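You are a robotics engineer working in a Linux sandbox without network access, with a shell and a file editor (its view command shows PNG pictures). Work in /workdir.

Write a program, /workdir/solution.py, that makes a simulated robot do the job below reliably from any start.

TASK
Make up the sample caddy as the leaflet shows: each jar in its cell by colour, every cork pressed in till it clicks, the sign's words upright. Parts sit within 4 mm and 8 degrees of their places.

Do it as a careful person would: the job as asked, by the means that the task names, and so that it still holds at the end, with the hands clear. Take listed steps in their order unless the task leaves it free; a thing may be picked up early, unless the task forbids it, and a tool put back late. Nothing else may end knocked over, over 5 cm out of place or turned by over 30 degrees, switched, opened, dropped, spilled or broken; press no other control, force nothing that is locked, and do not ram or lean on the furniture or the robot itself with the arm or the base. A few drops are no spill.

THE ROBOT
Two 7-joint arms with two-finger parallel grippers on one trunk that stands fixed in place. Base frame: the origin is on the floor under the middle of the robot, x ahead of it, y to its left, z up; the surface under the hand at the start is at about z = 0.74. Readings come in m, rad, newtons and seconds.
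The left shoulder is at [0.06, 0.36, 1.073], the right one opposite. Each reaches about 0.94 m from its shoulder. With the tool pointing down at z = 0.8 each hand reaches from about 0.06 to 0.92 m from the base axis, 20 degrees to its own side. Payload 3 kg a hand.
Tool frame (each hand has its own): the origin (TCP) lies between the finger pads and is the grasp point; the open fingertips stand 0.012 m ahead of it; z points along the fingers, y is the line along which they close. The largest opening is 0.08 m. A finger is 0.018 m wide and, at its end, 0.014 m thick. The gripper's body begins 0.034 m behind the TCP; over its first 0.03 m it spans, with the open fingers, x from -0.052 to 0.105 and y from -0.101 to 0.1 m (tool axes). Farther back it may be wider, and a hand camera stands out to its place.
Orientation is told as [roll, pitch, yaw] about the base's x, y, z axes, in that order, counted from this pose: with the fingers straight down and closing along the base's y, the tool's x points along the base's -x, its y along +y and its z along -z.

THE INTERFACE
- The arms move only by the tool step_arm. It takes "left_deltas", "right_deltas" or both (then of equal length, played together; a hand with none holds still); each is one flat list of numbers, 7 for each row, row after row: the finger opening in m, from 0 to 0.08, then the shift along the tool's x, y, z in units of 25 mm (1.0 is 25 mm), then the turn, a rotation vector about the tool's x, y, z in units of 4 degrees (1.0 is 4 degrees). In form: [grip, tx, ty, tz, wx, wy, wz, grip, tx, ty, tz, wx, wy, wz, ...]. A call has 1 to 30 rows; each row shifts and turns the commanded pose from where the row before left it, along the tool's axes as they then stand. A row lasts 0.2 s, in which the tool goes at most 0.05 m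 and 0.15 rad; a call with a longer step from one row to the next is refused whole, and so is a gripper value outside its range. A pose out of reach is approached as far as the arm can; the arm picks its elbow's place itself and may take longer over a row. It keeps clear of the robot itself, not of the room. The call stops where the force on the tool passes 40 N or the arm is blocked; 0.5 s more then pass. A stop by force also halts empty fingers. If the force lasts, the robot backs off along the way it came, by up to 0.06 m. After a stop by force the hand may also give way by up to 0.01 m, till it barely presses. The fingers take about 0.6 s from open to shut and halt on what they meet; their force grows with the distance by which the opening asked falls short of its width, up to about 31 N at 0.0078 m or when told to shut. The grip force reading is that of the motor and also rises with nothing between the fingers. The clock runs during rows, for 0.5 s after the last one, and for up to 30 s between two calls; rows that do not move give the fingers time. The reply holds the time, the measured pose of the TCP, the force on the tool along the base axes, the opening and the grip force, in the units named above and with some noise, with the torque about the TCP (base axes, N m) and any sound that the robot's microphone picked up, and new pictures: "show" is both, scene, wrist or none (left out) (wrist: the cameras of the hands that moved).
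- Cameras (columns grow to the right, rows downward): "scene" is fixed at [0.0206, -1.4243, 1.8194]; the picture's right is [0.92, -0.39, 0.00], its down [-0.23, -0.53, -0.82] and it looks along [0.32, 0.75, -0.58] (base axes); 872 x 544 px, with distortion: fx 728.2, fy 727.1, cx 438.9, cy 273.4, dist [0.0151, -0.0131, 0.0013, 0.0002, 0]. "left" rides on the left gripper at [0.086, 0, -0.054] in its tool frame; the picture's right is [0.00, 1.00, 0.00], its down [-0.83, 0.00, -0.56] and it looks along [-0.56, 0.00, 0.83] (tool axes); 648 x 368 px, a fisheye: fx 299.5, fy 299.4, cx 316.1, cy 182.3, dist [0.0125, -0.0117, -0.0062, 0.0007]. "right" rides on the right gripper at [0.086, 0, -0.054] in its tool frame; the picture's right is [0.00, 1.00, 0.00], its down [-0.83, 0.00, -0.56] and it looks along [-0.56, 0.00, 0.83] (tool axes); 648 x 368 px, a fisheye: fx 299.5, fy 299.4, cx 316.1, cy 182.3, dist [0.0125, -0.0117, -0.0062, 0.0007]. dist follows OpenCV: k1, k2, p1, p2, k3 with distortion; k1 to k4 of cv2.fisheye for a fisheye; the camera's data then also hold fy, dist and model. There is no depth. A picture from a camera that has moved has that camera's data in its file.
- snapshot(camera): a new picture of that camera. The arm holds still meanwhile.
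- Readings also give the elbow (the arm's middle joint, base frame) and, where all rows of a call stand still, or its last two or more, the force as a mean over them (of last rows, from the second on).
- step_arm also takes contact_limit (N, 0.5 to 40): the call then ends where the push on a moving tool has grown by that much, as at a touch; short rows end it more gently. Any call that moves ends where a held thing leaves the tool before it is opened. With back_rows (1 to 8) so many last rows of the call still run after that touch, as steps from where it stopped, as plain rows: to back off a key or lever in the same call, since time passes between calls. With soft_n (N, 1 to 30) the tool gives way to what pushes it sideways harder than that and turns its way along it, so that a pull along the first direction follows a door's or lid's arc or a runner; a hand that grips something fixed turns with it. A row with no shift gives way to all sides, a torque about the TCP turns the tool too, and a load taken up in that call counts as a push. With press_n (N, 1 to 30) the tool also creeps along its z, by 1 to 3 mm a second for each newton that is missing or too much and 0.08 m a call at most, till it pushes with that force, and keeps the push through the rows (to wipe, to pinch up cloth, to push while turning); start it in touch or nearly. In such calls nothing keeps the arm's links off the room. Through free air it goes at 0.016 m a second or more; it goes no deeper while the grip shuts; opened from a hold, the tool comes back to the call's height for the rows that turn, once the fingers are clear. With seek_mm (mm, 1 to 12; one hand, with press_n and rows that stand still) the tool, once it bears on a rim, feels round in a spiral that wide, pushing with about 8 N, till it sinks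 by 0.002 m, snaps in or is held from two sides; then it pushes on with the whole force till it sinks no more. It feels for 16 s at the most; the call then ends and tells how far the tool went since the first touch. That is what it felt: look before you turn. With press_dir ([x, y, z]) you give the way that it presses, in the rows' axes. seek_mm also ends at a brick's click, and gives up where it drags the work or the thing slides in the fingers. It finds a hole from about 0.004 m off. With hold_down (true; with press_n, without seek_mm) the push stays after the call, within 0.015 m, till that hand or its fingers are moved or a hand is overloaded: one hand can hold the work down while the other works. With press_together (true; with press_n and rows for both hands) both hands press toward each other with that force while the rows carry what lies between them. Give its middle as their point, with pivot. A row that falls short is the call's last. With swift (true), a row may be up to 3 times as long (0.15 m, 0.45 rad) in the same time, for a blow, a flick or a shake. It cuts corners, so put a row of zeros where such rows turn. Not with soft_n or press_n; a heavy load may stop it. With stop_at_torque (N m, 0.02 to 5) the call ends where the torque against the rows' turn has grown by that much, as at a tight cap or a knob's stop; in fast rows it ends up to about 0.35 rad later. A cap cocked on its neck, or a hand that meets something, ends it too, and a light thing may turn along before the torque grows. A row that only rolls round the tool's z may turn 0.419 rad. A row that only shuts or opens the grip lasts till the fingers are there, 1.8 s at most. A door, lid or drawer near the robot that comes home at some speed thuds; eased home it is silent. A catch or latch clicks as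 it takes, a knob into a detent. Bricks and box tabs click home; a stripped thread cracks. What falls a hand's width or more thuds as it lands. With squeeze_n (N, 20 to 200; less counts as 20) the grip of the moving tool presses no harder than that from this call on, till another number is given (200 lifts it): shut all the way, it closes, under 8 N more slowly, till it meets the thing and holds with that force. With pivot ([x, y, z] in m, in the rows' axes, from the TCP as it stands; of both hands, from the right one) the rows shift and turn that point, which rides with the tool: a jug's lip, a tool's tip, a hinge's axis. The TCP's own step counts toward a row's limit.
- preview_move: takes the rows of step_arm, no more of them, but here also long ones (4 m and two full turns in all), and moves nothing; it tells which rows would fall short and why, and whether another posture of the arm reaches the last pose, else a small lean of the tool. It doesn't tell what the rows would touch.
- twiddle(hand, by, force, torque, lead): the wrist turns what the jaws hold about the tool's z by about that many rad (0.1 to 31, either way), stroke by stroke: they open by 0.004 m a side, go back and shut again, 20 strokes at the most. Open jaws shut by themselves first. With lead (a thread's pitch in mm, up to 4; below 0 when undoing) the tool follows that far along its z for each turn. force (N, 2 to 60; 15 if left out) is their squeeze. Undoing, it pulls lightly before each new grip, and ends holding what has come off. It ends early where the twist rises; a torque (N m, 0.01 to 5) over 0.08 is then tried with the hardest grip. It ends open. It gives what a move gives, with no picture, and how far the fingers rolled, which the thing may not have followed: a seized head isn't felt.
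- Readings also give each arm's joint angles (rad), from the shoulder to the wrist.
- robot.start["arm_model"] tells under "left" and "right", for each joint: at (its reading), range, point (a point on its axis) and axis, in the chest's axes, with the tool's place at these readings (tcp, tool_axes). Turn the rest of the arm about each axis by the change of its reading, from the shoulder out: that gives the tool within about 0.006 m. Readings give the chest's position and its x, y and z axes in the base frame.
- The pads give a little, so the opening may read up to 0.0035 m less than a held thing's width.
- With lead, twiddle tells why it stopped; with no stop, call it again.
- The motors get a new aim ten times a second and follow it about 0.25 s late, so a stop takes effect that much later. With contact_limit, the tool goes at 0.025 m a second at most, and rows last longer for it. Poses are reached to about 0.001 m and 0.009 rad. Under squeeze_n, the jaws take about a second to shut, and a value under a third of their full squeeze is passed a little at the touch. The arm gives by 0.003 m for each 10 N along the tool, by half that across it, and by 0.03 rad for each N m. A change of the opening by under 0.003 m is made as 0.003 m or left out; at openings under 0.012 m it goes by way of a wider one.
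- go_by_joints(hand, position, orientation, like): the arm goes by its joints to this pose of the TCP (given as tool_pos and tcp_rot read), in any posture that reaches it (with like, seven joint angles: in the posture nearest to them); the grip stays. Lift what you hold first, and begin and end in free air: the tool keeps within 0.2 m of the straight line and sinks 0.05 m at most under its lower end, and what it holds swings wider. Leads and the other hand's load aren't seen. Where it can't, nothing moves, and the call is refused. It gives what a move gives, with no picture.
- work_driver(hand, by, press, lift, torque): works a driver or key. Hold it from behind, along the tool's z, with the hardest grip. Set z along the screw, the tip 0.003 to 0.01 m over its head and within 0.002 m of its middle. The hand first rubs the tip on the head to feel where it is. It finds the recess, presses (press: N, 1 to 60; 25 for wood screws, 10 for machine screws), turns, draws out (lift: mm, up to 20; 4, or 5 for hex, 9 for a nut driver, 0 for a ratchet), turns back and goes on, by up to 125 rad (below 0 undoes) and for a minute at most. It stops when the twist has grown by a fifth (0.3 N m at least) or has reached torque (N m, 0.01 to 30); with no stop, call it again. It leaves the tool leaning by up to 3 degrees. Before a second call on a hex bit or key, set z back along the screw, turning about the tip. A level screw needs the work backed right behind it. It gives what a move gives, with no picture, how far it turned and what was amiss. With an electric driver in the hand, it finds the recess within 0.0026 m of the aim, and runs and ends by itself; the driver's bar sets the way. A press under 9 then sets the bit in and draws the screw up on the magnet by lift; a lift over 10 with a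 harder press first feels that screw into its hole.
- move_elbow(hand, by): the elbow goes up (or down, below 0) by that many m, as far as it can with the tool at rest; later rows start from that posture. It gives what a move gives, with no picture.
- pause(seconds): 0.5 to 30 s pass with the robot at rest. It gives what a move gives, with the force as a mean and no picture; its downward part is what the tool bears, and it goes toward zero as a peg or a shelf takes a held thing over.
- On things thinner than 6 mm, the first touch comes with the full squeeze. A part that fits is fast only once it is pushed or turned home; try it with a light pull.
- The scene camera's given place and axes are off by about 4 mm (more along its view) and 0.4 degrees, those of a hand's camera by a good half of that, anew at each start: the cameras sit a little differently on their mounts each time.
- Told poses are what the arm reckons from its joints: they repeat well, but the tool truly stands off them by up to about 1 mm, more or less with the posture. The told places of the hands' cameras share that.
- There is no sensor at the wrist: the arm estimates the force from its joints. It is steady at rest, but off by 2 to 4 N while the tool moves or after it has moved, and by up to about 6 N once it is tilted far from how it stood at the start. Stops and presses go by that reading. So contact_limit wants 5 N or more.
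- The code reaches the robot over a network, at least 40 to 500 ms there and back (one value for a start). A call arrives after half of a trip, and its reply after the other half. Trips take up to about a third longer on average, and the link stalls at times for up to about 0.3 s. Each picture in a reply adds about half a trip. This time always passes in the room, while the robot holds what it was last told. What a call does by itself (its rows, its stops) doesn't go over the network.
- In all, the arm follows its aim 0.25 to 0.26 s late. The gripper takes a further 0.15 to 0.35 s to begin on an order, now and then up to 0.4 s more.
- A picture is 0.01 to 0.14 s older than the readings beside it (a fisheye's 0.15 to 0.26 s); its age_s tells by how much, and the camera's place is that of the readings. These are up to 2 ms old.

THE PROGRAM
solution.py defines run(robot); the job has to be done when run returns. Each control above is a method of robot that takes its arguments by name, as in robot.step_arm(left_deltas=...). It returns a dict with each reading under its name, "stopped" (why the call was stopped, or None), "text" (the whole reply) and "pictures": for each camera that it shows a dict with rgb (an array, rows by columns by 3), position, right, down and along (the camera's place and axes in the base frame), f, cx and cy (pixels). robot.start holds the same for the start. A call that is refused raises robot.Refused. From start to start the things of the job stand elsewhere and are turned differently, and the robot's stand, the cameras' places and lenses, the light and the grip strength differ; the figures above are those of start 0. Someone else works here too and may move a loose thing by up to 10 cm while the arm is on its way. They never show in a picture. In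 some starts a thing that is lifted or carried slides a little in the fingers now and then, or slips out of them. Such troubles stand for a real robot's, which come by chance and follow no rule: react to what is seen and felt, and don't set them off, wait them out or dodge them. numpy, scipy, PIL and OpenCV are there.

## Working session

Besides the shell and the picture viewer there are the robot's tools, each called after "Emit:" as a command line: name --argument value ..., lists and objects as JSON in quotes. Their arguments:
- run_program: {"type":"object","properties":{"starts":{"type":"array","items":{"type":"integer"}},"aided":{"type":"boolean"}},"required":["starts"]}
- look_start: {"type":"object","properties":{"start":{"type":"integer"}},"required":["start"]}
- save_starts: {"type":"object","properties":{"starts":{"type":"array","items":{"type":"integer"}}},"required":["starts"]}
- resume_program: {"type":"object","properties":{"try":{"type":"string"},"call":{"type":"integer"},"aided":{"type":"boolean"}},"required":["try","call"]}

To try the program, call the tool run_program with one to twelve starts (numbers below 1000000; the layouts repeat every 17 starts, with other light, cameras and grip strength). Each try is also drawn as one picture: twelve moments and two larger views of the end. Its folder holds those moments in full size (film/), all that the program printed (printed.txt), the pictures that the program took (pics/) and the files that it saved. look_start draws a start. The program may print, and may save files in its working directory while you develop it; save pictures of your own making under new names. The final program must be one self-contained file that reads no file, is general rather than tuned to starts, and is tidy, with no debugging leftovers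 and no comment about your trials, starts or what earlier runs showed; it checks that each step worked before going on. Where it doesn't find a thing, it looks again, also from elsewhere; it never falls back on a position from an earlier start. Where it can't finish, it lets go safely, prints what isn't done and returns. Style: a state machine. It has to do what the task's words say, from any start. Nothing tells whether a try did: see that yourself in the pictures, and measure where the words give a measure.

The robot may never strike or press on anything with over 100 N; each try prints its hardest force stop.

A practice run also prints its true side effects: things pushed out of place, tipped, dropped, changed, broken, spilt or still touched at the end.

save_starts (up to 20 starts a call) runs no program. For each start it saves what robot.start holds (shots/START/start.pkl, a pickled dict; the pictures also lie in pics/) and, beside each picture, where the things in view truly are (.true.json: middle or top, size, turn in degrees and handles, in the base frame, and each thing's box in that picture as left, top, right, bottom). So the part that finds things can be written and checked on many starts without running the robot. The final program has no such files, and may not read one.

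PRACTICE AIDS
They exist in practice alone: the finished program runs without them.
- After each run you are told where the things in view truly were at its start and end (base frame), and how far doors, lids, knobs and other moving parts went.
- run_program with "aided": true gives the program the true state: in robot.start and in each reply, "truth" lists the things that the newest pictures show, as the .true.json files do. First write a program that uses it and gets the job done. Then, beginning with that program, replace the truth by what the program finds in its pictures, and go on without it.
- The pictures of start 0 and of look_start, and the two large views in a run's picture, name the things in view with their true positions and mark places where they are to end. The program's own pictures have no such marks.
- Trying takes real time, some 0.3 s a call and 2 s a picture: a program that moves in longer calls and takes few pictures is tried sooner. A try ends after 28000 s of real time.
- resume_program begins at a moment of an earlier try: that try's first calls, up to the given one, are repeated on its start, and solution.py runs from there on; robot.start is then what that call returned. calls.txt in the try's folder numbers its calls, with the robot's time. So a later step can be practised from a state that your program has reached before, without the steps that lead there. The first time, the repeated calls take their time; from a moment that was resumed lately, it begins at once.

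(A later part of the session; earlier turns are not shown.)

```bash
cd /workdir; cat src/k_job.py
```

```text
# ------------------------------------------------------------------ the job

class State(enum.Enum):
    """Each state is run by the method of Job that bears its name."""
    SURVEY = enum.auto()
    BRING_CADDY = enum.auto()
    CALIBRATE = enum.auto()
    FETCH_RACK = enum.auto()
    LIFT_SIGN = enum.auto()
    CHOOSE = enum.auto()
    UNRACK = enum.auto()
    FIND = enum.auto()
    PICK_CORK = enum.auto()
    MAKE_WAY = enum.auto()
    TAKE = enum.auto()
    STAND_UP = enum.auto()
    INSERT = enum.auto()
    PRESS = enum.auto()
    CHECK = enum.auto()
    FIND_FALLEN = enum.auto()
    RETRIEVE = enum.auto()
    LAY_OUT = enum.auto()
    TIP_UP = enum.auto()
    DRAG = enum.auto()
    RETURN_RACK = enum.auto()
    RECOVER = enum.auto()
    GIVE_UP = enum.auto()
    FINISH = enum.auto()
    END = enum.auto()


class Job(Retriever):
    WORK_SPOT = (0.40, 0.02)
    RACK_WITHIN = 0.845
    PATIENCE = 10
    TIME_LIMIT = 3000

    def __init__(self, robot):
        super().__init__(robot)
        self.part, self.arm = None, self.right
        self.rack_trail, self.surveys = [], 0
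        self.resume, self.troubles, self.given_up = None, collections.Counter(), set()

    def run(self):
        state = State.SURVEY
        while state is not State.END:
            try:
                state = getattr(self, state.name.lower())()
            except Trouble as trouble:
                state = self.after(trouble, state)

    def after(self, trouble, state):
        """The state that follows a trouble."""
        if state in (State.SURVEY, State.BRING_CADDY, State.CALIBRATE):
            self.resume = State.SURVEY
        elif state in (State.FETCH_RACK, State.LIFT_SIGN, State.RETURN_RACK):
            self.resume = state
        elif state is not State.RECOVER:
            self.resume = State.CHOOSE
        self.troubles[self.resume, self.part] += 1
        if self.troubles[self.resume, self.part] <= self.PATIENCE:
            return State.RECOVER
        print(f"Giving up: {trouble}.")
        return State.GIVE_UP if self.resume is State.CHOOSE and state is not State.GIVE_UP else State.FINISH

    def holder(self, thing):
        return next((arm for arm in self.rig.arms if arm.load is thing), None)

    def idle_arm(self, point):
        """Of the hands that are empty, the one whose shoulder is nearest to a point."""
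        return min(self.rig.arms, key=lambda arm: (arm.load is not None, np.linalg.norm(arm.shoulder - point)))

    def look_for(self, spot):
        """Two looks at a spot, by an empty hand."""
        arm = self.idle_arm(spot)
        self.make_room(arm)
        arm.opening = 0.08
        return self.look_about(arm, spot)

    def usual_arms(self, thing):
        """Jars stand on the left and all else on the right."""
        return (self.left, self.right) if thing.shape is JAR else (self.right, self.left)

    # ---- making ready

    def survey(self):
        scene = self.scene
        scene.overview = views = self.look_over(self.surveys)
        self.surveys += 1
        scene.area = find_table(views)
        if scene.area is None:
            raise Trouble("the table is not seen")
        (rack_score, rack), (board_score, board) = find_boards(views, scene.area)
        caddy_score, caddy = find_caddy(views, scene.area)
        if rack_score < 0.45 or caddy_score < 0.55:
            raise Trouble("the caddy or the rack is not seen")
        scene.set_rack(rack)
        scene.set_caddy(caddy)
        self.rack_trail = [origin(rack)]
        scene.room = [(room_shape(scene.area), np.eye(4))]
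        scene.see_leaflet(views)
        scene.boards = [board] if board_score > 0.4 else []
        for jar in scene.jars.values():
            scene.see_jar(jar, views)
        return State.BRING_CADDY

    def work_place(self):
        """A free place for the caddy near the middle, not close under a shoulder and well away from jars that lie."""
        scene = self.scene
        for room in ((0.08, 0.125), (0.072, 0.108)):
            spots = free_spots(scene.overview, (0.30, 0.56, -0.36, 0.36), room, self.WORK_SPOT)
            if len(spots):
                cost = np.linalg.norm(spots[:, :2] - self.WORK_SPOT, axis=1)
                for arm in self.rig.arms:
                    cost += 3 * np.maximum(0, 0.39 - np.linalg.norm((spots - arm.shoulder)[:, :2], axis=1))
                for jar in scene.jars.values():
                    if jar.sure and angle(jar.pose[:3, 2], Z) > 40:
                        cost += 2 * np.maximum(0, 0.14 - CADDY.distance(apply(turn(Z, 90), jar.centre - spots)))
                return frame(spots[cost.argmin()]) @ turn(Z, -90)
        raise Trouble("there is no room for the caddy")

    def bring_caddy(self):
        """Sets the caddy down where both hands reach it, with the sign's slot at the back."""
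        scene, caddy = self.scene, self.scene.caddy
        if (abs(wrapped(heading(caddy.pose[:3, 0]) + 90)) < 10 and origin(caddy.pose)[0] < 0.47
                and abs(origin(caddy.pose)[1]) < 0.15):
            return State.CALIBRATE
        goal = self.work_place()
        options = []
        for arm, wall, flip, tilt in itertools.product(self.rig.arms, (-0.060, 0.0525), (0, 180), (0, 15, -15)):
            grip = face_grip((0.008, wall, CADDY_TOP - 0.008), flip, tilt)
            if arm.reaches(goal @ grip) and self.can_grasp(arm, caddy.pose @ grip, 0.05, caddy):
                options.append((-abs(tilt) - 100 * max(0.68, arm.stretch(caddy.pose @ grip))
                                - 0.01 * abs(arm.wrist_turn(goal @ grip)), (arm, grip)))
        if not options:
            raise Trouble("the caddy offers no grip")
        arm, grip = best(options)[1]
        self.make_room(arm)
        arm.opening = 0.05
        scene.see_caddy(self.fly(arm, backed(caddy.pose @ grip, 0.09), look=True))
        self.close_on(arm, caddy, caddy.pose @ grip, (0.006, 0.028))
        start, end = arm.aim, goal @ inverse(arm.hold)
        across = moved(start, origin(goal) - origin(caddy.pose))
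        for height in (0.042, 0.08):
            route = [moved(pose, height * Z) for pose in (start, across, end)]
            if min(gap((CADDY, pose @ arm.hold), scene.bodies(caddy)) for pose in arm.way(route, 0.02)) > 0.008:
                break
        arm.creep(route[0], 30)
        arm.go(*route[1:], moved(end, 0.012 * Z), step=0.025)
        arm.creep(moved(end, -0.001 * Z), 14)
        arm.release(0.05)
        arm.go(backed(arm.aim))
        scene.set_caddy(goal)
        return State.CALIBRATE

    def calibrate(self):
        """Each camera learns how it sits on its hand, from three looks at the caddy."""
        scene, caddy = self.scene, self.scene.caddy
        for arm in sorted(self.rig.arms, key=lambda each: np.linalg.norm(origin(each.aim) - caddy.centre)):
            self.make_room(arm)
            arm.opening = 0.08
            views = []
            for yaw in (150, 75, -10):
                views += self.fly(arm, looking_at(apply(caddy.pose, (0, 0, CADDY_TOP)), -yaw * arm.outward, 0.17), True)
            rough = settle(CADDY, caddy.pose, views, 0.012, (-3, 0, 3))[1]
            mount, pose = fit_mount(CADDY, rough, views)
            if min(match(CADDY, pose, [view])[0] for view in views) < 0.72:
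                raise Trouble("the looks at the caddy disagree")
            arm.mount = mount
            scene.set_caddy(pose)
        return State.FETCH_RACK

    def fetch_rack(self):
        """Draws the rack near if the sign stands out of reach."""
        spot = origin(self.scene.rack.pose)
        if spot[0] > self.RACK_WITHIN:
            self.slide_rack([np.r_[self.RACK_WITHIN - 0.01, spot[1:]]])
        return State.LIFT_SIGN

    def lift_sign(self):
        """The sign stands in the way of a hand that takes the dividers, so it is picked up early."""
        sign = self.scene.sign
        if sign.in_rack is not None:
            self.make_room(self.right)
            self.take_from_rack(sign, usual_grip(SIGN, self.right.outward), PLATE_WIDTHS)
            self.draw_out(self.right, 0.035)
        return State.CHOOSE

    # ---- a part's way into the caddy

    def choose(self):
        """The next part in the leaflet's order has its turn, but a sign that has fallen is first got out of the way."""
        scene = self.scene
        waiting = [part for part in scene.parts if part.stage is not Stage.DONE and part not in self.given_up]
        if not waiting:
            self.part = None
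            return State.RETURN_RACK
        empty_handed = not any(arm.load for arm in self.rig.arms)
        self.part = part = scene.sign if empty_handed and scene.sign in waiting else waiting[0]
        if self.rig.reply["time_s"] > self.TIME_LIMIT:
            return State.GIVE_UP
        if self.holder(part):
            self.arm = self.holder(part)
            return State.INSERT
        if part.stage is not Stage.LOOSE:
            return State.PRESS
        if part.in_rack is not None:
            return State.UNRACK
        if part.shape not in (JAR, CORK):
            return State.RETRIEVE if part.sure else State.FIND_FALLEN
        if part.sure:
            return State.TAKE
        return State.PICK_CORK if part.shape is CORK and part.pose is None and scene.loose_corks else State.FIND

    def unrack(self):
        part, self.arm = self.part, self.right
        part.insertions = 0
        self.free(self.arm)
        spoon = part.shape is SPOON
        self.take_from_rack(part, usual_grip(part.shape, self.arm.outward), (0.002, 0.013) if spoon else PLATE_WIDTHS)
        self.draw_out(self.arm, 0.035 if spoon else 0.02)
        return State.INSERT

    def find(self):
        """Looks for a jar or a cork: first about the place where it was, then over the table, each time from elsewhere."""
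        scene, part = self.scene, self.part
        if part.pose is not None:
            spot, part.pose = np.r_[part.centre[:2], TABLE + 0.02], None
            views = self.look_for(spot)
        else:
            arm = self.usual_arms(part)[part.searches % 3 == 2]
            self.free(arm)
            part.searches += 1
            views = self.look_over_side(arm, part.searches - 1)
        if part.shape is JAR:
            scene.see_jar(part, views)
        else:
            scene.see_corks(views)
        if not part.sure and not (part.shape is CORK and scene.loose_corks):
            raise Trouble(f"the {part.name} is not found")
        return State.CHOOSE

    def pick_cork(self):
        """Any cork fits any jar, so the likeliest one that is plain to grip comes next."""
        corks = self.scene.loose_corks
        cork = next((cork for arm, cork in itertools.product(self.usual_arms(self.part), corks)
                     if self.round_grip(arm, cork)), corks[0])
        corks.remove(cork)
        self.part.seen_at(cork.pose)
        return State.TAKE

    def make_way(self):
        """Gets at a jar or a cork that is far off or hemmed in, if need be by sliding the rack aside."""
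        scene, part = self.scene, self.part
        self.arm = arm = min(self.rig.arms, key=lambda each: np.linalg.norm(each.shoulder - part.centre))
        self.free(arm)
        views = self.look_about(arm, part.centre, 0.2)
        scene.see_leaflet(views)
        scene.see_round(part, views)
        part.hard_grips += 1
        in_the_way = not self.round_grip(arm, part) and (
            scene.on_rack(part) or part.hard_grips > 1 or not self.cramped_grip(arm, part))
        if in_the_way and (trail := self.way_for_rack(arm, part)):
            start = origin(scene.rack.pose)
            riders = [thing for thing in (part, *scene.loose_corks) if scene.on_rack(thing)]
            self.rack_trail += [start, trail[0]]
            self.slide_rack(trail)
            for thing in riders:
                thing.pose = moved(thing.pose, origin(scene.rack.pose) - start)
            self.free(arm)
        self.take_round(arm, part)
        return State.STAND_UP

    def take(self):
        part = self.part
        part.insertions = 0
        arm = next((each for each in self.usual_arms(part) if self.round_grip(each, part)), None)
        if arm is None:
            return State.MAKE_WAY
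        self.arm = arm
        self.free(arm)
        self.take_round(arm, part)
        return State.STAND_UP if angle(part.pose[:3, 2], Z) > 12 else State.INSERT

    def stand_up(self):
        """A jar or a cork that is held aslant is set down, to be taken anew from above."""
        self.set_down(self.arm)
        self.part.set_downs += 1
        if self.part.set_downs > 3:
            raise Trouble(f"the {self.part.name} does not stand up")
        return State.CHOOSE

    def insert(self):
        scene, arm, part = self.scene, self.arm, self.part
        self.make_room(arm)
        if part.shape is CORK:
            part.seat = inverse(scene.caddy.pose) @ scene.jars[part.colour].pose @ ON_JAR
        seat = self.seat_of(arm, part)
        if seat is None or (part.shape in (JAR, CORK) and part.insertions > 1):
            return State.STAND_UP
        if part.shape in DIVIDERS and part.insertions:
            self.square_up(arm, part)
        home = self.hover(arm, part, seat)
        part.insertions, part.presses, self.rig.clicked = part.insertions + 1, 0, False
        if part is scene.sign:
            self.start_in_slot(arm, part, home)
        else:
            self.line_up(arm, moved(home, part.entry * Z))
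        self.sink(arm, part, home)
        arm.release(arm.width + 0.01)
        part.stage = Stage.PUT_IN
        arm.go(backed(arm.aim, 0.05) if part is scene.spoon else moved(arm.aim, 0.05 * Z))
        return State.PRESS

    def press(self):
        """Dividers and corks are pressed home; the other parts sink by their weight."""
        part = self.part
        if part.stage is Stage.PUT_IN and part.shape in (*DIVIDERS, CORK):
            part.presses += 1
            height = self.tamp(self.arm, part, 30 if part.shape is CORK else 10 * part.presses)
            part.pose = moved(self.scene.caddy.pose @ part.seat, height * Z)
            if height < -0.004:
                part.stage = Stage.LOOSE
                raise part.missed("is not in its place")
            if height > 0.0025 or (part.shape is CORK and not self.rig.clicked and part.presses < 3):
                part.stage = Stage.PUT_IN if part.presses < 3 else Stage.LOOSE
                raise Trouble(f"the {part.name} is not home")
        part.stage = Stage.PRESSED
        return State.CHECK

    def check(self):
        """Looks whether the part sits in its place."""
        scene, arm, part = self.scene, self.arm, self.part
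        arm.opening = 0.08
        part.pose = scene.caddy.pose @ part.seat
        for yaws in ((-40, -20, 0), (20, 40, 0), (-90, -110, -70)):
            views = self.look_at(arm, part.centre, [yaw * arm.outward for yaw in yaws], 0.17)
            scene.see_caddy(views)
            score, pose = settle(part.shape, part.pose, views, 0.004, others=scene.near(part))
            if score > 0.45:
                part.pose, part.stage = pose, Stage.DONE
                return State.CHOOSE
        part.stage = Stage.LOOSE
        raise part.missed("is not in its place")

    # ---- a plate or the spoon that has fallen

    def find_fallen(self):
        """Looks about the place where the part was lost, then all round that."""
        part = self.part
        spot = np.r_[part.centre[:2], TABLE + 0.02] + 0.13 * (part.searches > 0) * turn(Z, 137 * part.searches)[:3, 0]
        part.searches += 1
        self.scene.see_fallen(part, self.look_for(spot), spot, 0.1)
        part.searches = 0
        return State.RETRIEVE

    def retrieve(self):
        """Measures the part from close by, and takes it if it lies well for that."""
        scene, part = self.scene, self.part
        self.arm = arm = self.idle_arm(part.centre) if part is scene.sign else self.right
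        self.free(arm)
        arm.opening = 0.08
        scene.see_fallen(part, self.look_about(arm, part.centre, 0.2), part.centre, 0.033)
        if self.take_fallen(arm, part):
            part.shifts, part.insertions = 0, int(part.shape in DIVIDERS)
            self.draw_out(arm, 0.035)
            return State.CHOOSE
        part.shifts += 1
        if part.shifts > self.PATIENCE:
            raise Trouble(f"the {part.name} offers no grip")
        return State.TIP_UP if part is scene.sign else State.LAY_OUT

    def lay_out(self):
        """Lays a divider on the caddy's end with its top edge jutting out, or the spoon where a hand has room."""
        arm, part = self.arm, self.part
        if part.shape is SPOON:
            beds = (frame(spot) @ turn(Z, yaw) for spot in self.spare_spots(arm, part, 0.055) for yaw in range(-90, 270, 30))
            beds = (each for each in beds if self.can_touch(arm, part, each @ SPOON_SLANT, 0.03))
        else:
            beds = [self.scene.caddy.pose @ shift(0.094, y, CADDY_TOP) @ turn(Z, 90) for y in (0.012, 0, -0.012)]
        if self.carry(arm, part, beds):
            return State.RETRIEVE
        if part.shape is SPOON:
            raise part.missed("offers no grip")
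        return State.DRAG

    def tip_up(self):
        """Stands the sign up against the caddy, if it lies with its foot at a wall."""
        arm, sign = self.arm, self.part
        for wall in self.walls():
            foot = inverse(wall) @ sign.pose
            along, out, up = origin(foot)
            if abs(along) < 0.025 and -0.01 < out < 0.025 and up < 0.01 and angle(foot[:3, 2], Y) < 12:
                wall = wall @ shift(along, 0, 0)
                if arc := self.lifting_arc(arm, wall):
                    break
        else:
            return State.DRAG
        arm.opening = 0.06
        self.touch(arm, moved(arc[0], wall[:3, 1] * (out - 0.012)))
        lift = (origin(arm.aim) - origin(arc[0])) * Z
        arm.go(*[moved(pose, lift) for pose in arc[1:]], step=0.004)
        arm.go(moved(arm.aim, 0.015 * wall[:3, 1]), moved(arm.aim, 0.015 * wall[:3, 1] + 0.05 * Z), step=0.01)
        sign.pose = wall @ shift(0, 0.002, 0) @ turn(X, 6)
        return State.RETRIEVE

    def drag(self):
        """Drags the sign to a wall of the caddy; where that cannot be done, any plate is dragged toward more room."""
        arm, part = self.arm, self.part
        here, routes = bed(part), []
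        for wall in self.walls() * (part.shape is SIGN):
            if self.lifting_arc(arm, wall):
                before, goal = (wall @ shift(0, SIGN.height / 2 + out, 0) @ turn(Z, 180) for out in (0.04, 0.008))
                corner = origin(here) * (1, 0, 1) + origin(before) * Y
                routes += [[*detour, before, goal] for detour in ([], [placed(before, corner)], [placed(here, corner)])]
        routes.sort(key=lambda route: np.linalg.norm(origin(route[-1]) - origin(here)))
        nudges = [moved(here, far * turn(Z, toward)[:3, 0]) for far in (0.05, 0.09, 0.13) for toward in (180, 90, 270, 135, 225)]
        if part.shape in DIVIDERS:
            nudges.sort(key=lambda there: not self.pinches(arm, part, there))
        if not self.slide(arm, part, routes + [[there] for there in nudges]):
            raise part.missed("cannot be moved")
        return State.RETRIEVE

    # ---- troubles, and the end

    def recover(self):
        """Gets the hands clear, and looks anew for the caddy or the rack if they have moved."""
        scene = self.scene
        for arm in self.rig.arms:
            if arm.load in (scene.caddy, scene.rack):
                arm.creep(moved(arm.aim, Z * (TABLE - lowest([arm.load.body]) - 0.002)), 14)
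                arm.release(0.032)
            if origin(arm.aim)[2] < 0.93:
                arm.creep(moved(arm.aim, 0.05 * Z), 25)
        if self.resume is not State.SURVEY:
            for thing, height, update in ((scene.caddy, TABLE, scene.set_caddy), (scene.rack, BOARD, scene.set_rack)):
                if not thing.sure:
                    score, pose = scan(thing.shape, levelled(thing.pose, height), self.look_for(thing.centre))
                    if score < 0.35:
                        raise Trouble(f"the {thing.name} is not found")
                    update(pose)
        return self.resume

    def give_up(self):
        """Leaves a part out, and a jar's cork with it, and goes on with the rest."""
        self.given_up |= {self.part} | {cork for cork in self.scene.corks if cork.colour == self.part.colour}
        if self.holder(self.part):
            self.set_down(self.holder(self.part))
        return State.CHOOSE

    def return_rack(self):
        if np.linalg.norm(self.rack_trail[0] - origin(self.scene.rack.pose)) > 0.02:
            self.slide_rack(self.rack_trail[::-1])
        return State.FINISH

    def finish(self):
        missing = [part.name for part in self.scene.parts if part.stage is not Stage.DONE]
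        if missing:
            print("Not done:", ", ".join(missing))
        for arm in self.rig.arms:
            with contextlib.suppress(Trouble):
                if arm.load:
                    self.set_down(arm)
                self.park(arm)
        return State.END


def run(robot):
    Job(robot).run()
```

```bash
cd /workdir; cat src/j_retriever.py
```

```text
# ------------------------------------------------------------------ taking up what has fallen

# How far from upright a hand may lean, and so a plate, when that is taken by its top edge.
SLANT = 48

# The tool's pose over a lying spoon's bed, from which the hand can stand it up.
SPOON_SLANT = tool_pose((0, -0.0135, 0.0148), -90, 45, 90)


def bed(part):
    """The level frame on the ground under a fallen part's middle; the part's top points along its -y."""
    return shift(*part.centre[:2], lowest([(FIGURES[part.shape], part.pose)])) @ turn(Z, heading(part.pose[:3, 0]))


def pinched_width(shape):
    return 0.010 if shape is SPOON else shape.height


class Retriever(Worker):
    """The skills that get a fallen plate or the spoon back into a hand."""

    def can_touch(self, arm, part, pose, width):
        return self.can_grasp(arm, moved(pose, 0.005 * Z), width + 0.012, part)

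    def pinches(self, arm, part, there):
        """The tool's free poses over a bed that take a lying divider by its long edges, or the spoon by its handle."""
        if part.shape is SPOON:
            grips = [tool_pose((0, y, FINGERTIPS), yaw) for y in (-0.005, 0.02) for yaw in (90, -90)]
        else:
            grips = [tool_pose((x, 0, FINGERTIPS), yaw) for x in (0, 0.02, -0.02, 0.04, -0.04) for yaw in (0, 180)]
        return [grip for grip in grips if self.can_touch(arm, part, there @ grip, pinched_width(part.shape))]

    def touch(self, arm, pose):
        """Comes down on a pose, and stops at the first touch."""
        self.fly(arm, moved(pose, 0.014 * Z))
        arm.creep(moved(pose, -0.003 * Z), 7, 0.0015)

    def grip_fallen(self, arm, part, hold, widths):
        """Shuts the fingers on a part, or else lets go of it again."""
        opening = arm.opening
        arm.jaws(0.0)
        if not widths[0] < arm.width < widths[1]:
            arm.jaws(opening)
            arm.go(backed(arm.aim))
            self.scene.empty_spots.append(part.centre)
            raise part.missed("did not come between the fingers")
        arm.take(part, hold)

    def pinch(self, arm, part, grip):
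        width = pinched_width(part.shape)
        grasp, arm.opening = bed(part) @ grip, width + 0.012
        self.touch(arm, grasp)
        self.grip_fallen(arm, part, inverse(grasp) @ part.pose, (width - 0.005, width + 0.003))

    def take_fallen(self, arm, part):
        """Takes a part so that it can be put in, if it lies well for that; tells whether it does."""
        rise = angle(part.pose[:3, 2], Z) - SLANT
        if part.shape is SPOON and rise > 0:
            if not self.can_touch(arm, part, bed(part) @ SPOON_SLANT, 0.014):
                return False
            self.pinch(arm, part, SPOON_SLANT)
            return True
        for aside, flip in itertools.product((0, 0.025, -0.025), (0, 180)):
            grip = turn(Z, flip) @ shift(aside * (part.shape in DIVIDERS), 0, 0) @ usual_grip(part.shape, arm.outward)
            if self.scoop(arm, part, grip, rise) if rise > 8 else self.take_standing(arm, part, grip):
                arm.take(part, arm.hold @ turn(Z, flip))
                return True
        return False

    def take_standing(self, arm, part, grip):
        if not self.can_grasp(arm, part.pose @ grip, 0.024, part):
            return False
        arm.opening = 0.024
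        self.fly(arm, backed(part.pose @ grip))
        self.close_on(arm, part, part.pose @ grip, (0.001, 0.013))
        return True

    def scoop(self, arm, part, grip, rise):
        """Gets a finger under a plate's free top edge, and lifts that as the fingers shut."""
        top, raised, opening = (0, 0, part.shape.height), part.pose @ turn(X, -rise), 0.05

        def tool(degrees, below):
            edge = apply(part.pose @ turn(X, -degrees), top) - apply(raised, top)
            return moved(raised @ grip, edge + raised[:3, 1] * (opening / 2 - 0.0015 - below))

        under = tool(0, 0.003)
        if not self.can_grasp(arm, under, opening, part, 0.001):
            return False
        arm.opening = opening
        self.fly(arm, backed(under))
        arm.go(backed(under, 0.025))
        if not arm.creep(under):
            raise part.missed("has no room for a finger under it")
        arm.go(tool(max(0, rise - math.degrees(0.35 * opening / part.shape.height)), 0), step=0.01)
        self.grip_fallen(arm, part, inverse(grip), PLATE_WIDTHS)
        return True

    def carry(self, arm, part, beds):
        """Lays a divider or the spoon on one of the beds; tells whether there was a way to."""
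        grips, width = self.pinches(arm, part, bed(part)), pinched_width(part.shape)
        for there, grip in ((there, grip) for there in (beds if grips else ()) for grip in grips):
            if self.can_touch(arm, part, there @ grip, width):
                self.pinch(arm, part, grip)
                self.touch(arm, there @ grip)
                arm.release(width + 0.012)
                arm.go(moved(arm.aim, 0.05 * Z))
                return True
        return False

    def slide(self, arm, part, routes):
        """Drags a plate under the fingertips along the first free one of some routes of beds; tells whether there was one."""
        here, figure, obstacles = bed(part), FIGURES[part.shape], self.fixtures(part)
        least = min(0, gap((figure, moved(part.pose, 0.001 * Z)), obstacles)) - 0.002
        for route, yaw in ((route, yaw) for route in routes for yaw in (90, -90)):
            grip = tool_pose((0, 0, part.centre[2] - origin(here)[2] + FINGERTIPS), yaw)
            tools = [levelled(each, origin(here)[2]) @ grip for each in (here, *route)]
            lying = inverse(tools[0]) @ moved(part.pose, 0.001 * Z)
            if (all(gap((figure, pose @ lying), obstacles) > least for pose in arm.way(tools, 0.01))
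                    and all(self.can_touch(arm, part, pose, 0.04) for pose in tools)):
                arm.opening = 0.052
                self.touch(arm, tools[0])
                lift = origin(arm.aim) - origin(tools[0])
                self.rig.play({arm: [arm.aim] * 4 + arm.way([moved(pose, lift) for pose in tools], 0.01, 0.06)}, press_n=8)
                arm.aim = placed(arm.aim, origin(arm.pose))
                part.pose = arm.pose @ lying
                arm.go(moved(arm.aim, 0.05 * Z))
                return True
        return False

    def walls(self):
        """Frames at the foot of the caddy's ends and back, with their y pointing away from it."""
        return [self.scene.caddy.pose @ turn(Z, yaw) @ shift(0, out, 0) for yaw, out in ((90, 0.098), (-90, 0.098), (0, 0.065))]

    def lifting_arc(self, arm, wall):
        """The way on which the fingers' sides raise the sign from a wall's foot until it leans on it, or None."""
        corners = [(SIGN.height + 0.025) * Y] + [
            (SIGN.height - 0.003 - 0.00005 * degrees) * turn(X, degrees)[:3, 1] for degrees in (0, 5, 12, 25, 40, 55, 70, 85, 94)]
        for yaw in (-90, 90):
            arc = [wall @ frame(corner) @ turn(X, 3) @ tool_pose((0, 0.009, FINGERTIPS), yaw) for corner in corners]
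            if all(self.can_touch(arm, self.scene.sign, pose, 0.048) for pose in arc):
                return arc
        return None
```

```bash
cd /workdir; cat src/i_worker.py
```

```text
# ------------------------------------------------------------------ skills

class Worker:
    """The moves, looks and grips that the job is made of."""

    def __init__(self, robot):
        self.rig, self.scene = Rig(robot), Scene()
        self.left, self.right = self.rig.arms
        self.rack_grips = 0

    # ---- moving about

    def fixtures(self, *leaving_out):
        """All that a hand could run into, but for the other hand."""
        return self.scene.room + [(JAR_BOARD, pose) for pose in self.scene.boards] + self.scene.bodies(*leaving_out)

    def obstacles(self, arm):
        return self.fixtures(arm.load) + [self.rig.other(arm).hand]

    def arch(self, arm, target, floors):
        """A route up, across and down, no higher than the things in between ask for."""
        obstacles = self.obstacles(arm)
        for floor in floors:
            tops = [moved(pose, Z * max(0, floor - lowest(arm.bodies(pose)))) for pose in (arm.aim, target)]
            room = [min(gap(body, obstacles) for body in arm.bodies(pose)) for pose in tops[:1] + arm.way(tops, 0.02)]
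            if min(room) >= min(0.02, room[0] - 0.002, room[-1] - 0.002):
                break
        return tops + [target]

    def route(self, arm, target):
        """A free route to a pose; the elbow is first swung round if that eases the way."""
        obstacles = self.obstacles(arm)
        route = self.arch(arm, target, (0.80, 0.845, 0.89, 0.925))
        strain = arm.strain(route, obstacles)
        if strain > 0.2:
            high = self.arch(arm, target, (0.89, 0.925))
            eased, swivel = min((arm.strain(high, obstacles, each) + 0.05 * abs(each), each) for each in SWIVELS)
            if eased < strain - 0.15:
                arm.go(high[0])
                arm.swivel_to(swivel)
                route, strain = high[1:], eased
        if strain > 1:
            raise Trouble(f"the {arm.side} arm has no free way")
        return route

    def fly(self, arm, target, look=False):
        return arm.go(*self.route(arm, target), look=look)

    def park(self, arm):
        spot = tool_pose((0.47, 0.41 * arm.outward - 0.04, 1.02), -60 * arm.outward)
        if np.linalg.norm(origin(arm.aim) - origin(spot)) > 0.03:
            self.fly(arm, spot)

    def make_room(self, arm):
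        self.park(self.rig.other(arm))

    # ---- looking

    def viewpoint(self, arm, point, yaws, distance, steeps=(27, 40, 52, 10, -10)):
        """A free pose within reach from which the arm's camera has the point well in view, or None."""
        obstacles, blockers = self.obstacles(arm), [self.rig.other(arm).hand]
        around = point + grid((0.04, 0.04, 0), 0.02)
        for farther, steep, yaw, aside in itertools.product((0, 0.04, 0.08, 0.13, 0.2), steeps, yaws, (0, 25, -25)):
            pose = looking_at(point, yaw, distance + farther, steep)
            eye = frame(origin(pose @ arm.camera_in_tool))
            pose = eye @ turn(Z, aside) @ inverse(eye) @ pose
            if (arm.reaches(pose) and arm.stretch(pose) < 0.70 and origin(pose)[2] < 1.09
                    and arm.imagined_view(pose, blockers).shows(around).mean() > 0.75
                    and min(gap(body, obstacles) for body in arm.bodies(pose)) > 0.03 and arm.fits(pose, obstacles)):
                return pose
        return None

    def look_at(self, arm, point, yaws=(0, 30, -30), distance=0.2):
        """A look at a point, toward one of the given headings or else toward any."""
        for headings in (yaws, range(0, 360, 30)):
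            pose = self.viewpoint(arm, point, headings, distance)
            if pose is not None:
                return self.fly(arm, pose, look=True)
        raise Trouble(f"the {arm.side} hand finds no place to look from")

    def look_about(self, arm, point, distance=0.27):
        """Two looks at a point from different sides."""
        toward = heading(point - arm.shoulder)
        return [view for side in (-1, 1)
                for view in self.look_at(arm, point, [toward + side * off for off in (40, 25, 10, 70)], distance)]

    def look_over(self, manner):
        """Both cameras sweep the table, in one of several manners."""
        near, far, height, yaw, lean = SWEEPS[manner % len(SWEEPS)]
        views = []
        for x, y in ((near, 0.12), (far, 0.12), (far, 0.40), (near, 0.40)):
            targets = {self.left: tool_pose((x, y, height), yaw, lean, 180 + yaw),
                       self.right: tool_pose((x, y - 0.54, height), yaw, lean, 180 + yaw)}
            views += self.rig.travel({arm: self.route(arm, pose) for arm, pose in targets.items()}, look=True)
        return views

    def look_over_side(self, arm, manner):
        """One camera sweeps its own side and the middle, from lower down."""
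        near, far, height, yaw, lean = SWEEPS[manner % len(SWEEPS)]
        arm.opening = 0.08
        return [view for x, y in ((near, 0.02), (far, 0.02), (far + 0.04, 0.36), (near, 0.36))
                for view in self.fly(arm, tool_pose((x, y * arm.outward, height - 0.04), yaw, lean, 180 + yaw), True)]

    def watch(self, arm, part):
        """A look from the idle hand, if it is free to, at a part over the caddy; tied to the caddy's place."""
        watcher, caddy = self.rig.other(arm), self.scene.caddy
        normal = heading(part.pose[:3, 1])
        yaws = [yaw for yaw in (normal + off for off in (-45, 45, 135, -135, -30, 30, -60, 60))
                if math.sin(math.radians(yaw)) * watcher.outward < 0]
        yaws.sort(key=lambda yaw: math.cos(math.radians(yaw)) < 0)
        pose = None if watcher.load else self.viewpoint(watcher, apply(part.pose, (0, 0, 0.01)), yaws, 0.22, (52, 40))
        if pose is None:
            return []
        view, = self.fly(watcher, pose, look=True)
        others = self.scene.near(caddy)
        seen = settle(CADDY, caddy.pose, [view], 0.005, others=others)[1]
        seen = fit(CADDY, seen, [view], np.array([0.001] * 3 + [0.1] * 3), others=others)
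        view.camera = caddy.pose @ inverse(seen) @ view.camera
        return [view]

    # ---- taking

    def can_grasp(self, arm, grasp, opening, thing, least=0.002):
        obstacles = self.fixtures(thing, arm.load)
        return (arm.reaches(grasp, backed(grasp), moved(grasp, 0.04 * Z))
                and all(gap(arm.bodies(backed(grasp, back), opening)[0], obstacles) > least for back in (0, 0.02, 0.05))
                and arm.fits(grasp, obstacles))

    def close_on(self, arm, thing, grasp, widths):
        """Goes from nearby onto the grasp and shuts the fingers."""
        opening = arm.opening
        arm.go(backed(grasp, 0.03))
        there = arm.creep(grasp)
        if there:
            arm.jaws(0.0)
        if not there or not widths[0] < arm.width < widths[1]:
            arm.jaws(opening)
            arm.go(backed(arm.aim))
            raise thing.missed("did not come between the fingers")
        hold = inverse(arm.pose) @ thing.pose
        arm.take(thing, centred_hold(thing.shape, hold) if isinstance(thing, Part) else hold)

    def take_from_rack(self, thing, grip, widths):
        arm, scene = self.right, self.scene
        arm.opening = 0.032
        scene.see_rack(self.look_at(arm, origin(thing.pose @ grip)))
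        scene.see_rack(self.fly(arm, backed(thing.pose @ grip), look=True))
        self.close_on(arm, thing, thing.pose @ grip, widths)

    def draw_out(self, arm, height):
        arm.load.in_rack = None
        if not arm.creep(moved(arm.aim, height * Z), 15):
            raise Trouble(f"the {arm.load.name} does not come free")

    def slide_rack(self, spots):
        """Slides the rack from spot to spot, by its front divider if that is in it, or else by a rail."""
        arm, scene, rack = self.right, self.scene, self.scene.rack
        self.free(arm)
        if scene.dividers[1].in_rack is not None:
            self.take_from_rack(scene.dividers[1], face_grip((0, 0, 0.033), 180), PLATE_WIDTHS)
        else:
            holds = [face_grip((x, y, 0.0135), 180) for x in (0, 0.05, -0.05) for y in (-0.135, -0.09)]
            holds = [grip for grip in holds if self.can_grasp(arm, rack.pose @ grip, 0.032, rack)] or holds
            self.rack_grips += 1
            self.take_from_rack(rack, holds[(self.rack_grips - 1) % len(holds)], (0.012, 0.022))
            self.rack_grips -= 1
        arm.take(rack, inverse(arm.pose) @ rack.pose)
        slid = all(arm.creep(moved(arm.aim, (spot - origin(rack.pose)) * (1, 1, 0)), 20) for spot in spots)
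        scene.set_rack(levelled(rack.pose, BOARD))
        arm.release(0.032)
        scene.see_rack(arm.go(backed(arm.aim), look=True))
        if not slid or np.linalg.norm(origin(rack.pose) - spots[-1]) > 0.015:
            raise Trouble("the rack does not slide")

    def way_for_rack(self, arm, thing):
        """Spots along which the rack can slide, so that a hand gets at a thing that lies on it or by it; or None."""
        scene, start = self.scene, self.scene.rack.pose
        aboard = scene.on_rack(thing)
        others = [(JAR_BOARD, pose) for pose in scene.boards]
        others += [each.body for each in (scene.caddy, scene.leaflet, *scene.jars.values(), *scene.loose_corks, thing)
                   if each.sure and not scene.on_rack(each)]
        least = [min(0.003, gap(scene.rack.body, [other]) - 0.001) for other in others]
        shifts = [(x, y) for x in (0, -0.04, -0.05, -0.07, -0.10, -0.14) for y in np.arange(-4, 5) * 0.04]
        shifts.sort(key=lambda each: math.hypot(each[0] + 0.08 * aboard, each[1]))
        try:
            scene.set_rack(moved(start, -Z))
            grip, opening = (None, None) if aboard else self.any_grip(arm, thing)
            for x, y in (each for each in shifts if (each[0] if aboard else any(each) and grip is not None)):
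                trail = [origin(start) + y * Y, origin(start) + (x, y, 0)]
                swept = [placed(start, spot) for leg in zip([origin(start)] + trail, trail) for spot in np.linspace(*leg, 6)]
                scene.set_rack(swept[-1])
                if (apply(swept[-1], RACK.skin)[:, 1].min() > scene.area[2] - 0.03
                        and all(gap((RACK, pose), [other]) > room for pose in swept for other, room in zip(others, least))
                        and (aboard or self.can_grasp(arm, thing.pose @ grip, opening, thing, 0.005))):
                    return trail
        finally:
            scene.set_rack(start)
        return None

    def any_grip(self, arm, thing):
        return self.round_grip(arm, thing) or self.cramped_grip(arm, thing) or (None, None)

    def round_grip(self, arm, thing, must_stand=False):
        """The plainest (grip, opening) that takes a jar or a cork, or None; at best one that can stand it up."""
        shape, pose = thing.body
        grips = [grip for grip in round_grips(shape, pose) if arm.stretch(pose @ grip) < 0.705 and arm.reaches(pose @ grip)]
        if angle(pose[:3, 2], Z) < 40:
            usual = -45 * arm.outward
            grips.sort(key=lambda grip: angle(grip[:3, 2], -Z) + 0.04 * abs(wrapped(heading(-(pose @ grip)[:3, 0]) - usual)))
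        standing = [grip for grip in grips if can_stand(shape, grip)]
        for group, least in itertools.product([standing] + [grips] * (not must_stand), (0.005, 0.002)):
            for grip in group:
                if self.can_grasp(arm, pose @ grip, width_in(shape, grip) + 0.016, thing, least):
                    return grip, width_in(shape, grip) + 0.016
        return None

    def cramped_grip(self, arm, thing):
        """A (grip, opening) for a thing that is far off or hemmed in: the likeliest grips of each kind are bent to fit."""
        (shape, pose), obstacles = thing.body, self.fixtures(thing)

        def cost(changes, plain):
            grip = bent_grip(plain, changes)
            room = gap(arm.bodies(pose @ grip, width_in(shape, grip) + 0.009)[0], obstacles)
            return (0.0005 * changes @ changes - min(room, 0.007) + 200 * max(0, arm.stretch(pose @ grip) - 0.708) ** 2
                    + 0.0005 * max(0, abs(arm.wrist_turn(pose @ grip)) - 140))

        kinds = collections.defaultdict(list)
        for plain, tip, skew in itertools.product(round_grips(shape, pose), (0.7, -0.7), (0.7, -0.7)):
            changes = np.array([tip, 0, skew, 0, 1])
            if arm.stretch(pose @ bent_grip(plain, changes)) < 0.725:
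                kinds[by_its_ends(plain), arm.wrist_turn(pose @ plain) > 0].append((changes, plain))
        trials = [trial for kind in kinds.values() for trial in sorted(kind, key=lambda trial: cost(*trial))[:3]]
        trials = [(minimize(cost, changes, (plain,), "Powell", bounds=[(-1, 1)] * 5,
                            options=dict(xtol=0.1, ftol=0.02, maxfev=160)).x, plain) for changes, plain in trials]
        for changes, plain in sorted(trials, key=lambda trial: cost(*trial)):
            grip = bent_grip(plain, changes)
            if self.can_grasp(arm, pose @ grip, width_in(shape, grip) + 0.009, thing):
                return grip, width_in(shape, grip) + 0.009
        return None

    def take_round(self, arm, thing):
        """Measures a jar or a cork from close by, if need be from two sides, and takes it."""
        views = []
        for _ in range(4):
            grip, opening = self.any_grip(arm, thing)
            if grip is None:
                break
            before, arm.opening = thing.pose, 0.08
            views = views[-1:] + self.fly(arm, backed(thing.pose @ grip), look=True)
            if not self.scene.see_round(thing, views) and len(views) < 2:
                toward = heading(-arm.aim[:3, 0])
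                views += self.look_at(arm, thing.centre, [toward + off for off in (60, -60, 40, -40, 20, -20, 0)], 0.17)
                self.scene.see_round(thing, views)
                continue
            thing.pose = spun_like(thing.pose, before)
            if (angle(thing.pose[:3, 2], before[:3, 2]) < 12
                    and self.can_grasp(arm, thing.pose @ grip, opening, thing, 0.0)):
                arm.opening = opening
                self.close_on(arm, thing, thing.pose @ grip, (0.017, opening - 0.006))
                return
        raise thing.missed("offers no grip")

    def pass_sign(self, taker):
        """Hands the sign over; it stays in whichever hand is idle until its turn comes."""
        giver, sign = self.rig.other(taker), self.scene.sign
        self.park(taker)
        self.fly(giver, shift(0.46, 0, 0.90) @ turn(Z, -90) @ inverse(giver.hold))
        taker.opening = 0.03
        views = self.look_at(taker, sign.centre, [-yaw * taker.outward for yaw in (45, 30, 60)])
        poses = [giver.pose @ turn(Y, swing) @ giver.hold for swing in range(-20, 21, 2)]
        pose = search(SIGN, poses, views, grid((0.002, 0.012, 0.012), 0.002))[1]
        pose = fit(SIGN, pose, views, np.array([0.002, 0.003, 0.003, 2, 0.3, 0.3]))
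        if match(SIGN, pose, views)[0] < 0.35:
            raise Trouble("the sign is not seen in the hand")
        giver.take(sign, inverse(giver.pose) @ pose)
        grasp = pose @ usual_grip(SIGN, taker.outward)
        taker.go(backed(grasp, 0.1))
        self.close_on(taker, sign, grasp, PLATE_WIDTHS)
        giver.release(0.03)
        giver.go(backed(giver.aim))

    def free(self, arm):
        """Makes an arm ready for work."""
        if arm.load is self.scene.sign:
            self.pass_sign(self.rig.other(arm))
        self.make_room(arm)

    # ---- putting

    def spare_spots(self, arm, thing, room):
        """A few spots of bare table for a thing, on the arm's side."""
        spots = free_spots(self.scene.overview, (0.32, 0.66, -0.55, 0.55), (room, room), (0.45, 0.27 * arm.outward))
        for shape, pose in self.scene.bodies(thing):
            spots = spots[shape.distance(apply(inverse(pose), spots)) > room + 0.025]
        return spots[::25][:5]

    def set_down(self, arm):
        """Sets the load down on a free spot: upright or nearly so if the hand can get it there, or else lying."""
        thing = arm.load
        obstacles = self.obstacles(arm)
        for tilt, spot in itertools.product(STANDING_TILTS + (90, 105, 120), self.spare_spots(arm, thing, 0.035)):
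            tool = setting_pose(thing.shape, arm.hold, tilt)
            for pose in sorted((frame(spot) @ turn(Z, yaw) @ tool for yaw in range(0, 360, 30)), key=arm.effort):
                if (arm.reaches(pose, backed(pose)) and gap(arm.bodies(pose, arm.width + 0.012)[0], obstacles) > 0.003
                        and arm.fits(pose, obstacles) and (tilt < 45 or self.can_right(arm, pose @ arm.hold))):
                    self.fly(arm, moved(pose, 0.015 * Z))
                    arm.creep(moved(pose, -0.001 * Z), 6)
                    arm.release(arm.width + 0.012)
                    arm.go(backed(arm.aim, 0.07))
                    thing.seen_at(frame(spot) if tilt < 45 else thing.pose)
                    return
        raise Trouble(f"there is no place to set the {thing.name} down")

    def can_right(self, arm, pose):
        """Whether the load, if it is round and laid down like this, can then be taken so as to stand it up."""
        shape = arm.load.shape
        return (shape not in (JAR, CORK) or angle(pose[:3, 2], Z) > 100
                or self.round_grip(arm, Thing(arm.load.name, shape, pose), must_stand=True) is not None)

    def seat_of(self, arm, part):
        """The part's seat in the caddy, or None; a round part is turned so that the hand has the most room."""
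        if part.shape is SPOON and abs(arm.hold[1, 0]) > 0.7:
            seats = [part.seat @ turn(Z, spin) for spin in (0, 180, 20, -20, 160, -160, 45, -45, 135, -135, 90, -90)]
            return next((seat for seat in seats if self.can_grasp(
                arm, self.scene.caddy.pose @ seat @ inverse(arm.hold), 0.02, part, 0.0)), None)
        if part.shape not in (JAR, CORK):
            return part.seat
        if angle(arm.hold[:3, 2], -Z) > 25:
            return None
        obstacles = self.fixtures(part, self.scene.jars[part.colour])
        options = []
        for spin in range(0, 360, 15):
            seat = part.seat @ turn(Z, spin)
            tool = self.scene.caddy.pose @ seat @ inverse(arm.hold)
            if arm.reaches(tool, moved(tool, 0.06 * Z)):
                room = gap(arm.bodies(tool, arm.width + 0.008)[0], obstacles)
                if room > -0.001:
                    options.append((0.0003 * arm.effort(tool) - min(room, 0.003), spin, seat, tool))
        return next((seat for _, _, seat, tool in sorted(options) if arm.fits(tool, obstacles)), None)

    def square_up(self, arm, part):
        """Presses a divider on the caddy's rim, which rights it if it has swung in the fingers and shows how it is held."""
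        x, y = CAVITY_MIDDLE
        spot = (x, CAVITY_Y[1] + 0.008) if part.shape is LONG_DIVIDER else (CAVITY_X[1] + 0.012, y)
        on_rim = self.scene.caddy.pose @ placed(part.seat, (*spot, CADDY_TOP)) @ inverse(arm.hold)
        self.scene.see_caddy(self.fly(arm, moved(on_rim, 0.03 * Z), look=True))
        arm.creep(moved(on_rim, -0.006 * Z), 8)
        arm.press(12, rows=8)
        arm.take(part, inverse(arm.pose) @ levelled(part.pose, TABLE + CADDY_TOP))

    def hover(self, arm, part, seat):
        """Holds the part over its seat, measures it and the caddy, and gives the tool's pose with the part home."""
        scene = self.scene
        views = self.fly(arm, scene.caddy.pose @ shift(0, 0, part.entry + 0.03) @ seat @ inverse(arm.hold), look=True)
        scene.see_caddy(views)
        if part is scene.sign:
            views += self.watch(arm, part)
        arm.take(part, inverse(arm.pose) @ scene.see_load(arm, views))
        return scene.caddy.pose @ seat @ inverse(arm.hold)

    def line_up(self, arm, pose):
        """Comes down to just over a pose, in steps that each make up for the last one's miss."""
        for above in (0.015, 0.010, 0.006):
            arm.steer(moved(pose, above * Z))

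    def start_in_slot(self, arm, part, home):
        """Starts a plate in its slot: one corner first, then along to the slot's end, then level."""
        end = np.sign(origin(inverse(arm.hold))[0]) * part.shape.length / 2
        on_rim = moved(home, part.entry * Z) @ arm.hold

        def tool(along, aside, depth, tilt):
            corner = shift(end + np.sign(end) * along, aside, -depth)
            return on_rim @ corner @ turn(Y, np.sign(end) * tilt) @ shift(-end, 0, 0) @ inverse(arm.hold)

        self.line_up(arm, tool(-0.004, 0, 0, 5))
        for aside in np.array([0, 6, -6, 12, -12, 3, -3, 9, -9, 18, -18, 15, -15]) / 1e4:
            arm.steer(tool(-0.004, aside, -0.002, 5))
            if arm.creep(moved(arm.aim, -0.008 * Z), 6, 0.0012):
                break
            arm.go(moved(arm.aim, origin(tool(-0.004, aside, -0.005, 5)) - origin(arm.pose)))
        else:
            raise Trouble(f"the {part.name} does not find its slot")
        found = inverse(tool(-0.004, aside, 0.006, 5)) @ arm.aim
        for tilt in (5, 2.5, 0):
            arm.creep(tool(0.0012, aside, 0.006, tilt) @ found, 12, 0.002)

    def sink(self, arm, part, home):
        """Lowers the held part toward its seat, and feels for the way in if it stops short."""
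        def height():
            return origin(arm.pose)[2] - origin(home)[2]

        deepest, enough = DEPTHS[part.shape]
        arm.creep(moved(arm.aim, Z * (deepest - height())), 6)
        if part.shape in DIVIDERS and height() > part.entry + 0.003:
            raise Trouble(f"the {part.name} has slid in the fingers")
        if height() > enough:
            arm.press(9, seek_mm=2 if part.shape in DIVIDERS else 3)
        if height() > enough:
            raise Trouble(f"the {part.name} does not go in")

    def tamp(self, arm, part, force):
        """Presses on a part's top with shut fingers; gives the top's height over its due one."""
        def on_top():
            top = apply(self.scene.caddy.pose @ part.seat, (0, 0, part.shape.height))
            return tool_pose(top + FINGERTIPS * Z, heading(-arm.aim[:3, 0]))

        self.scene.see_caddy(self.fly(arm, moved(on_top(), Z * 0.035), look=True))
        over = on_top()
        arm.jaws(0.0)
        arm.creep(moved(over, Z * -0.003), 6)
        arm.press(force, rows=8)
        if part.shape is CORK and not self.rig.clicked:
            arm.creep(moved(arm.aim, Z * -0.006), 10)
        height = origin(arm.pose)[2] - origin(over)[2]
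        arm.go(moved(arm.aim, Z * 0.05))
        return height
```

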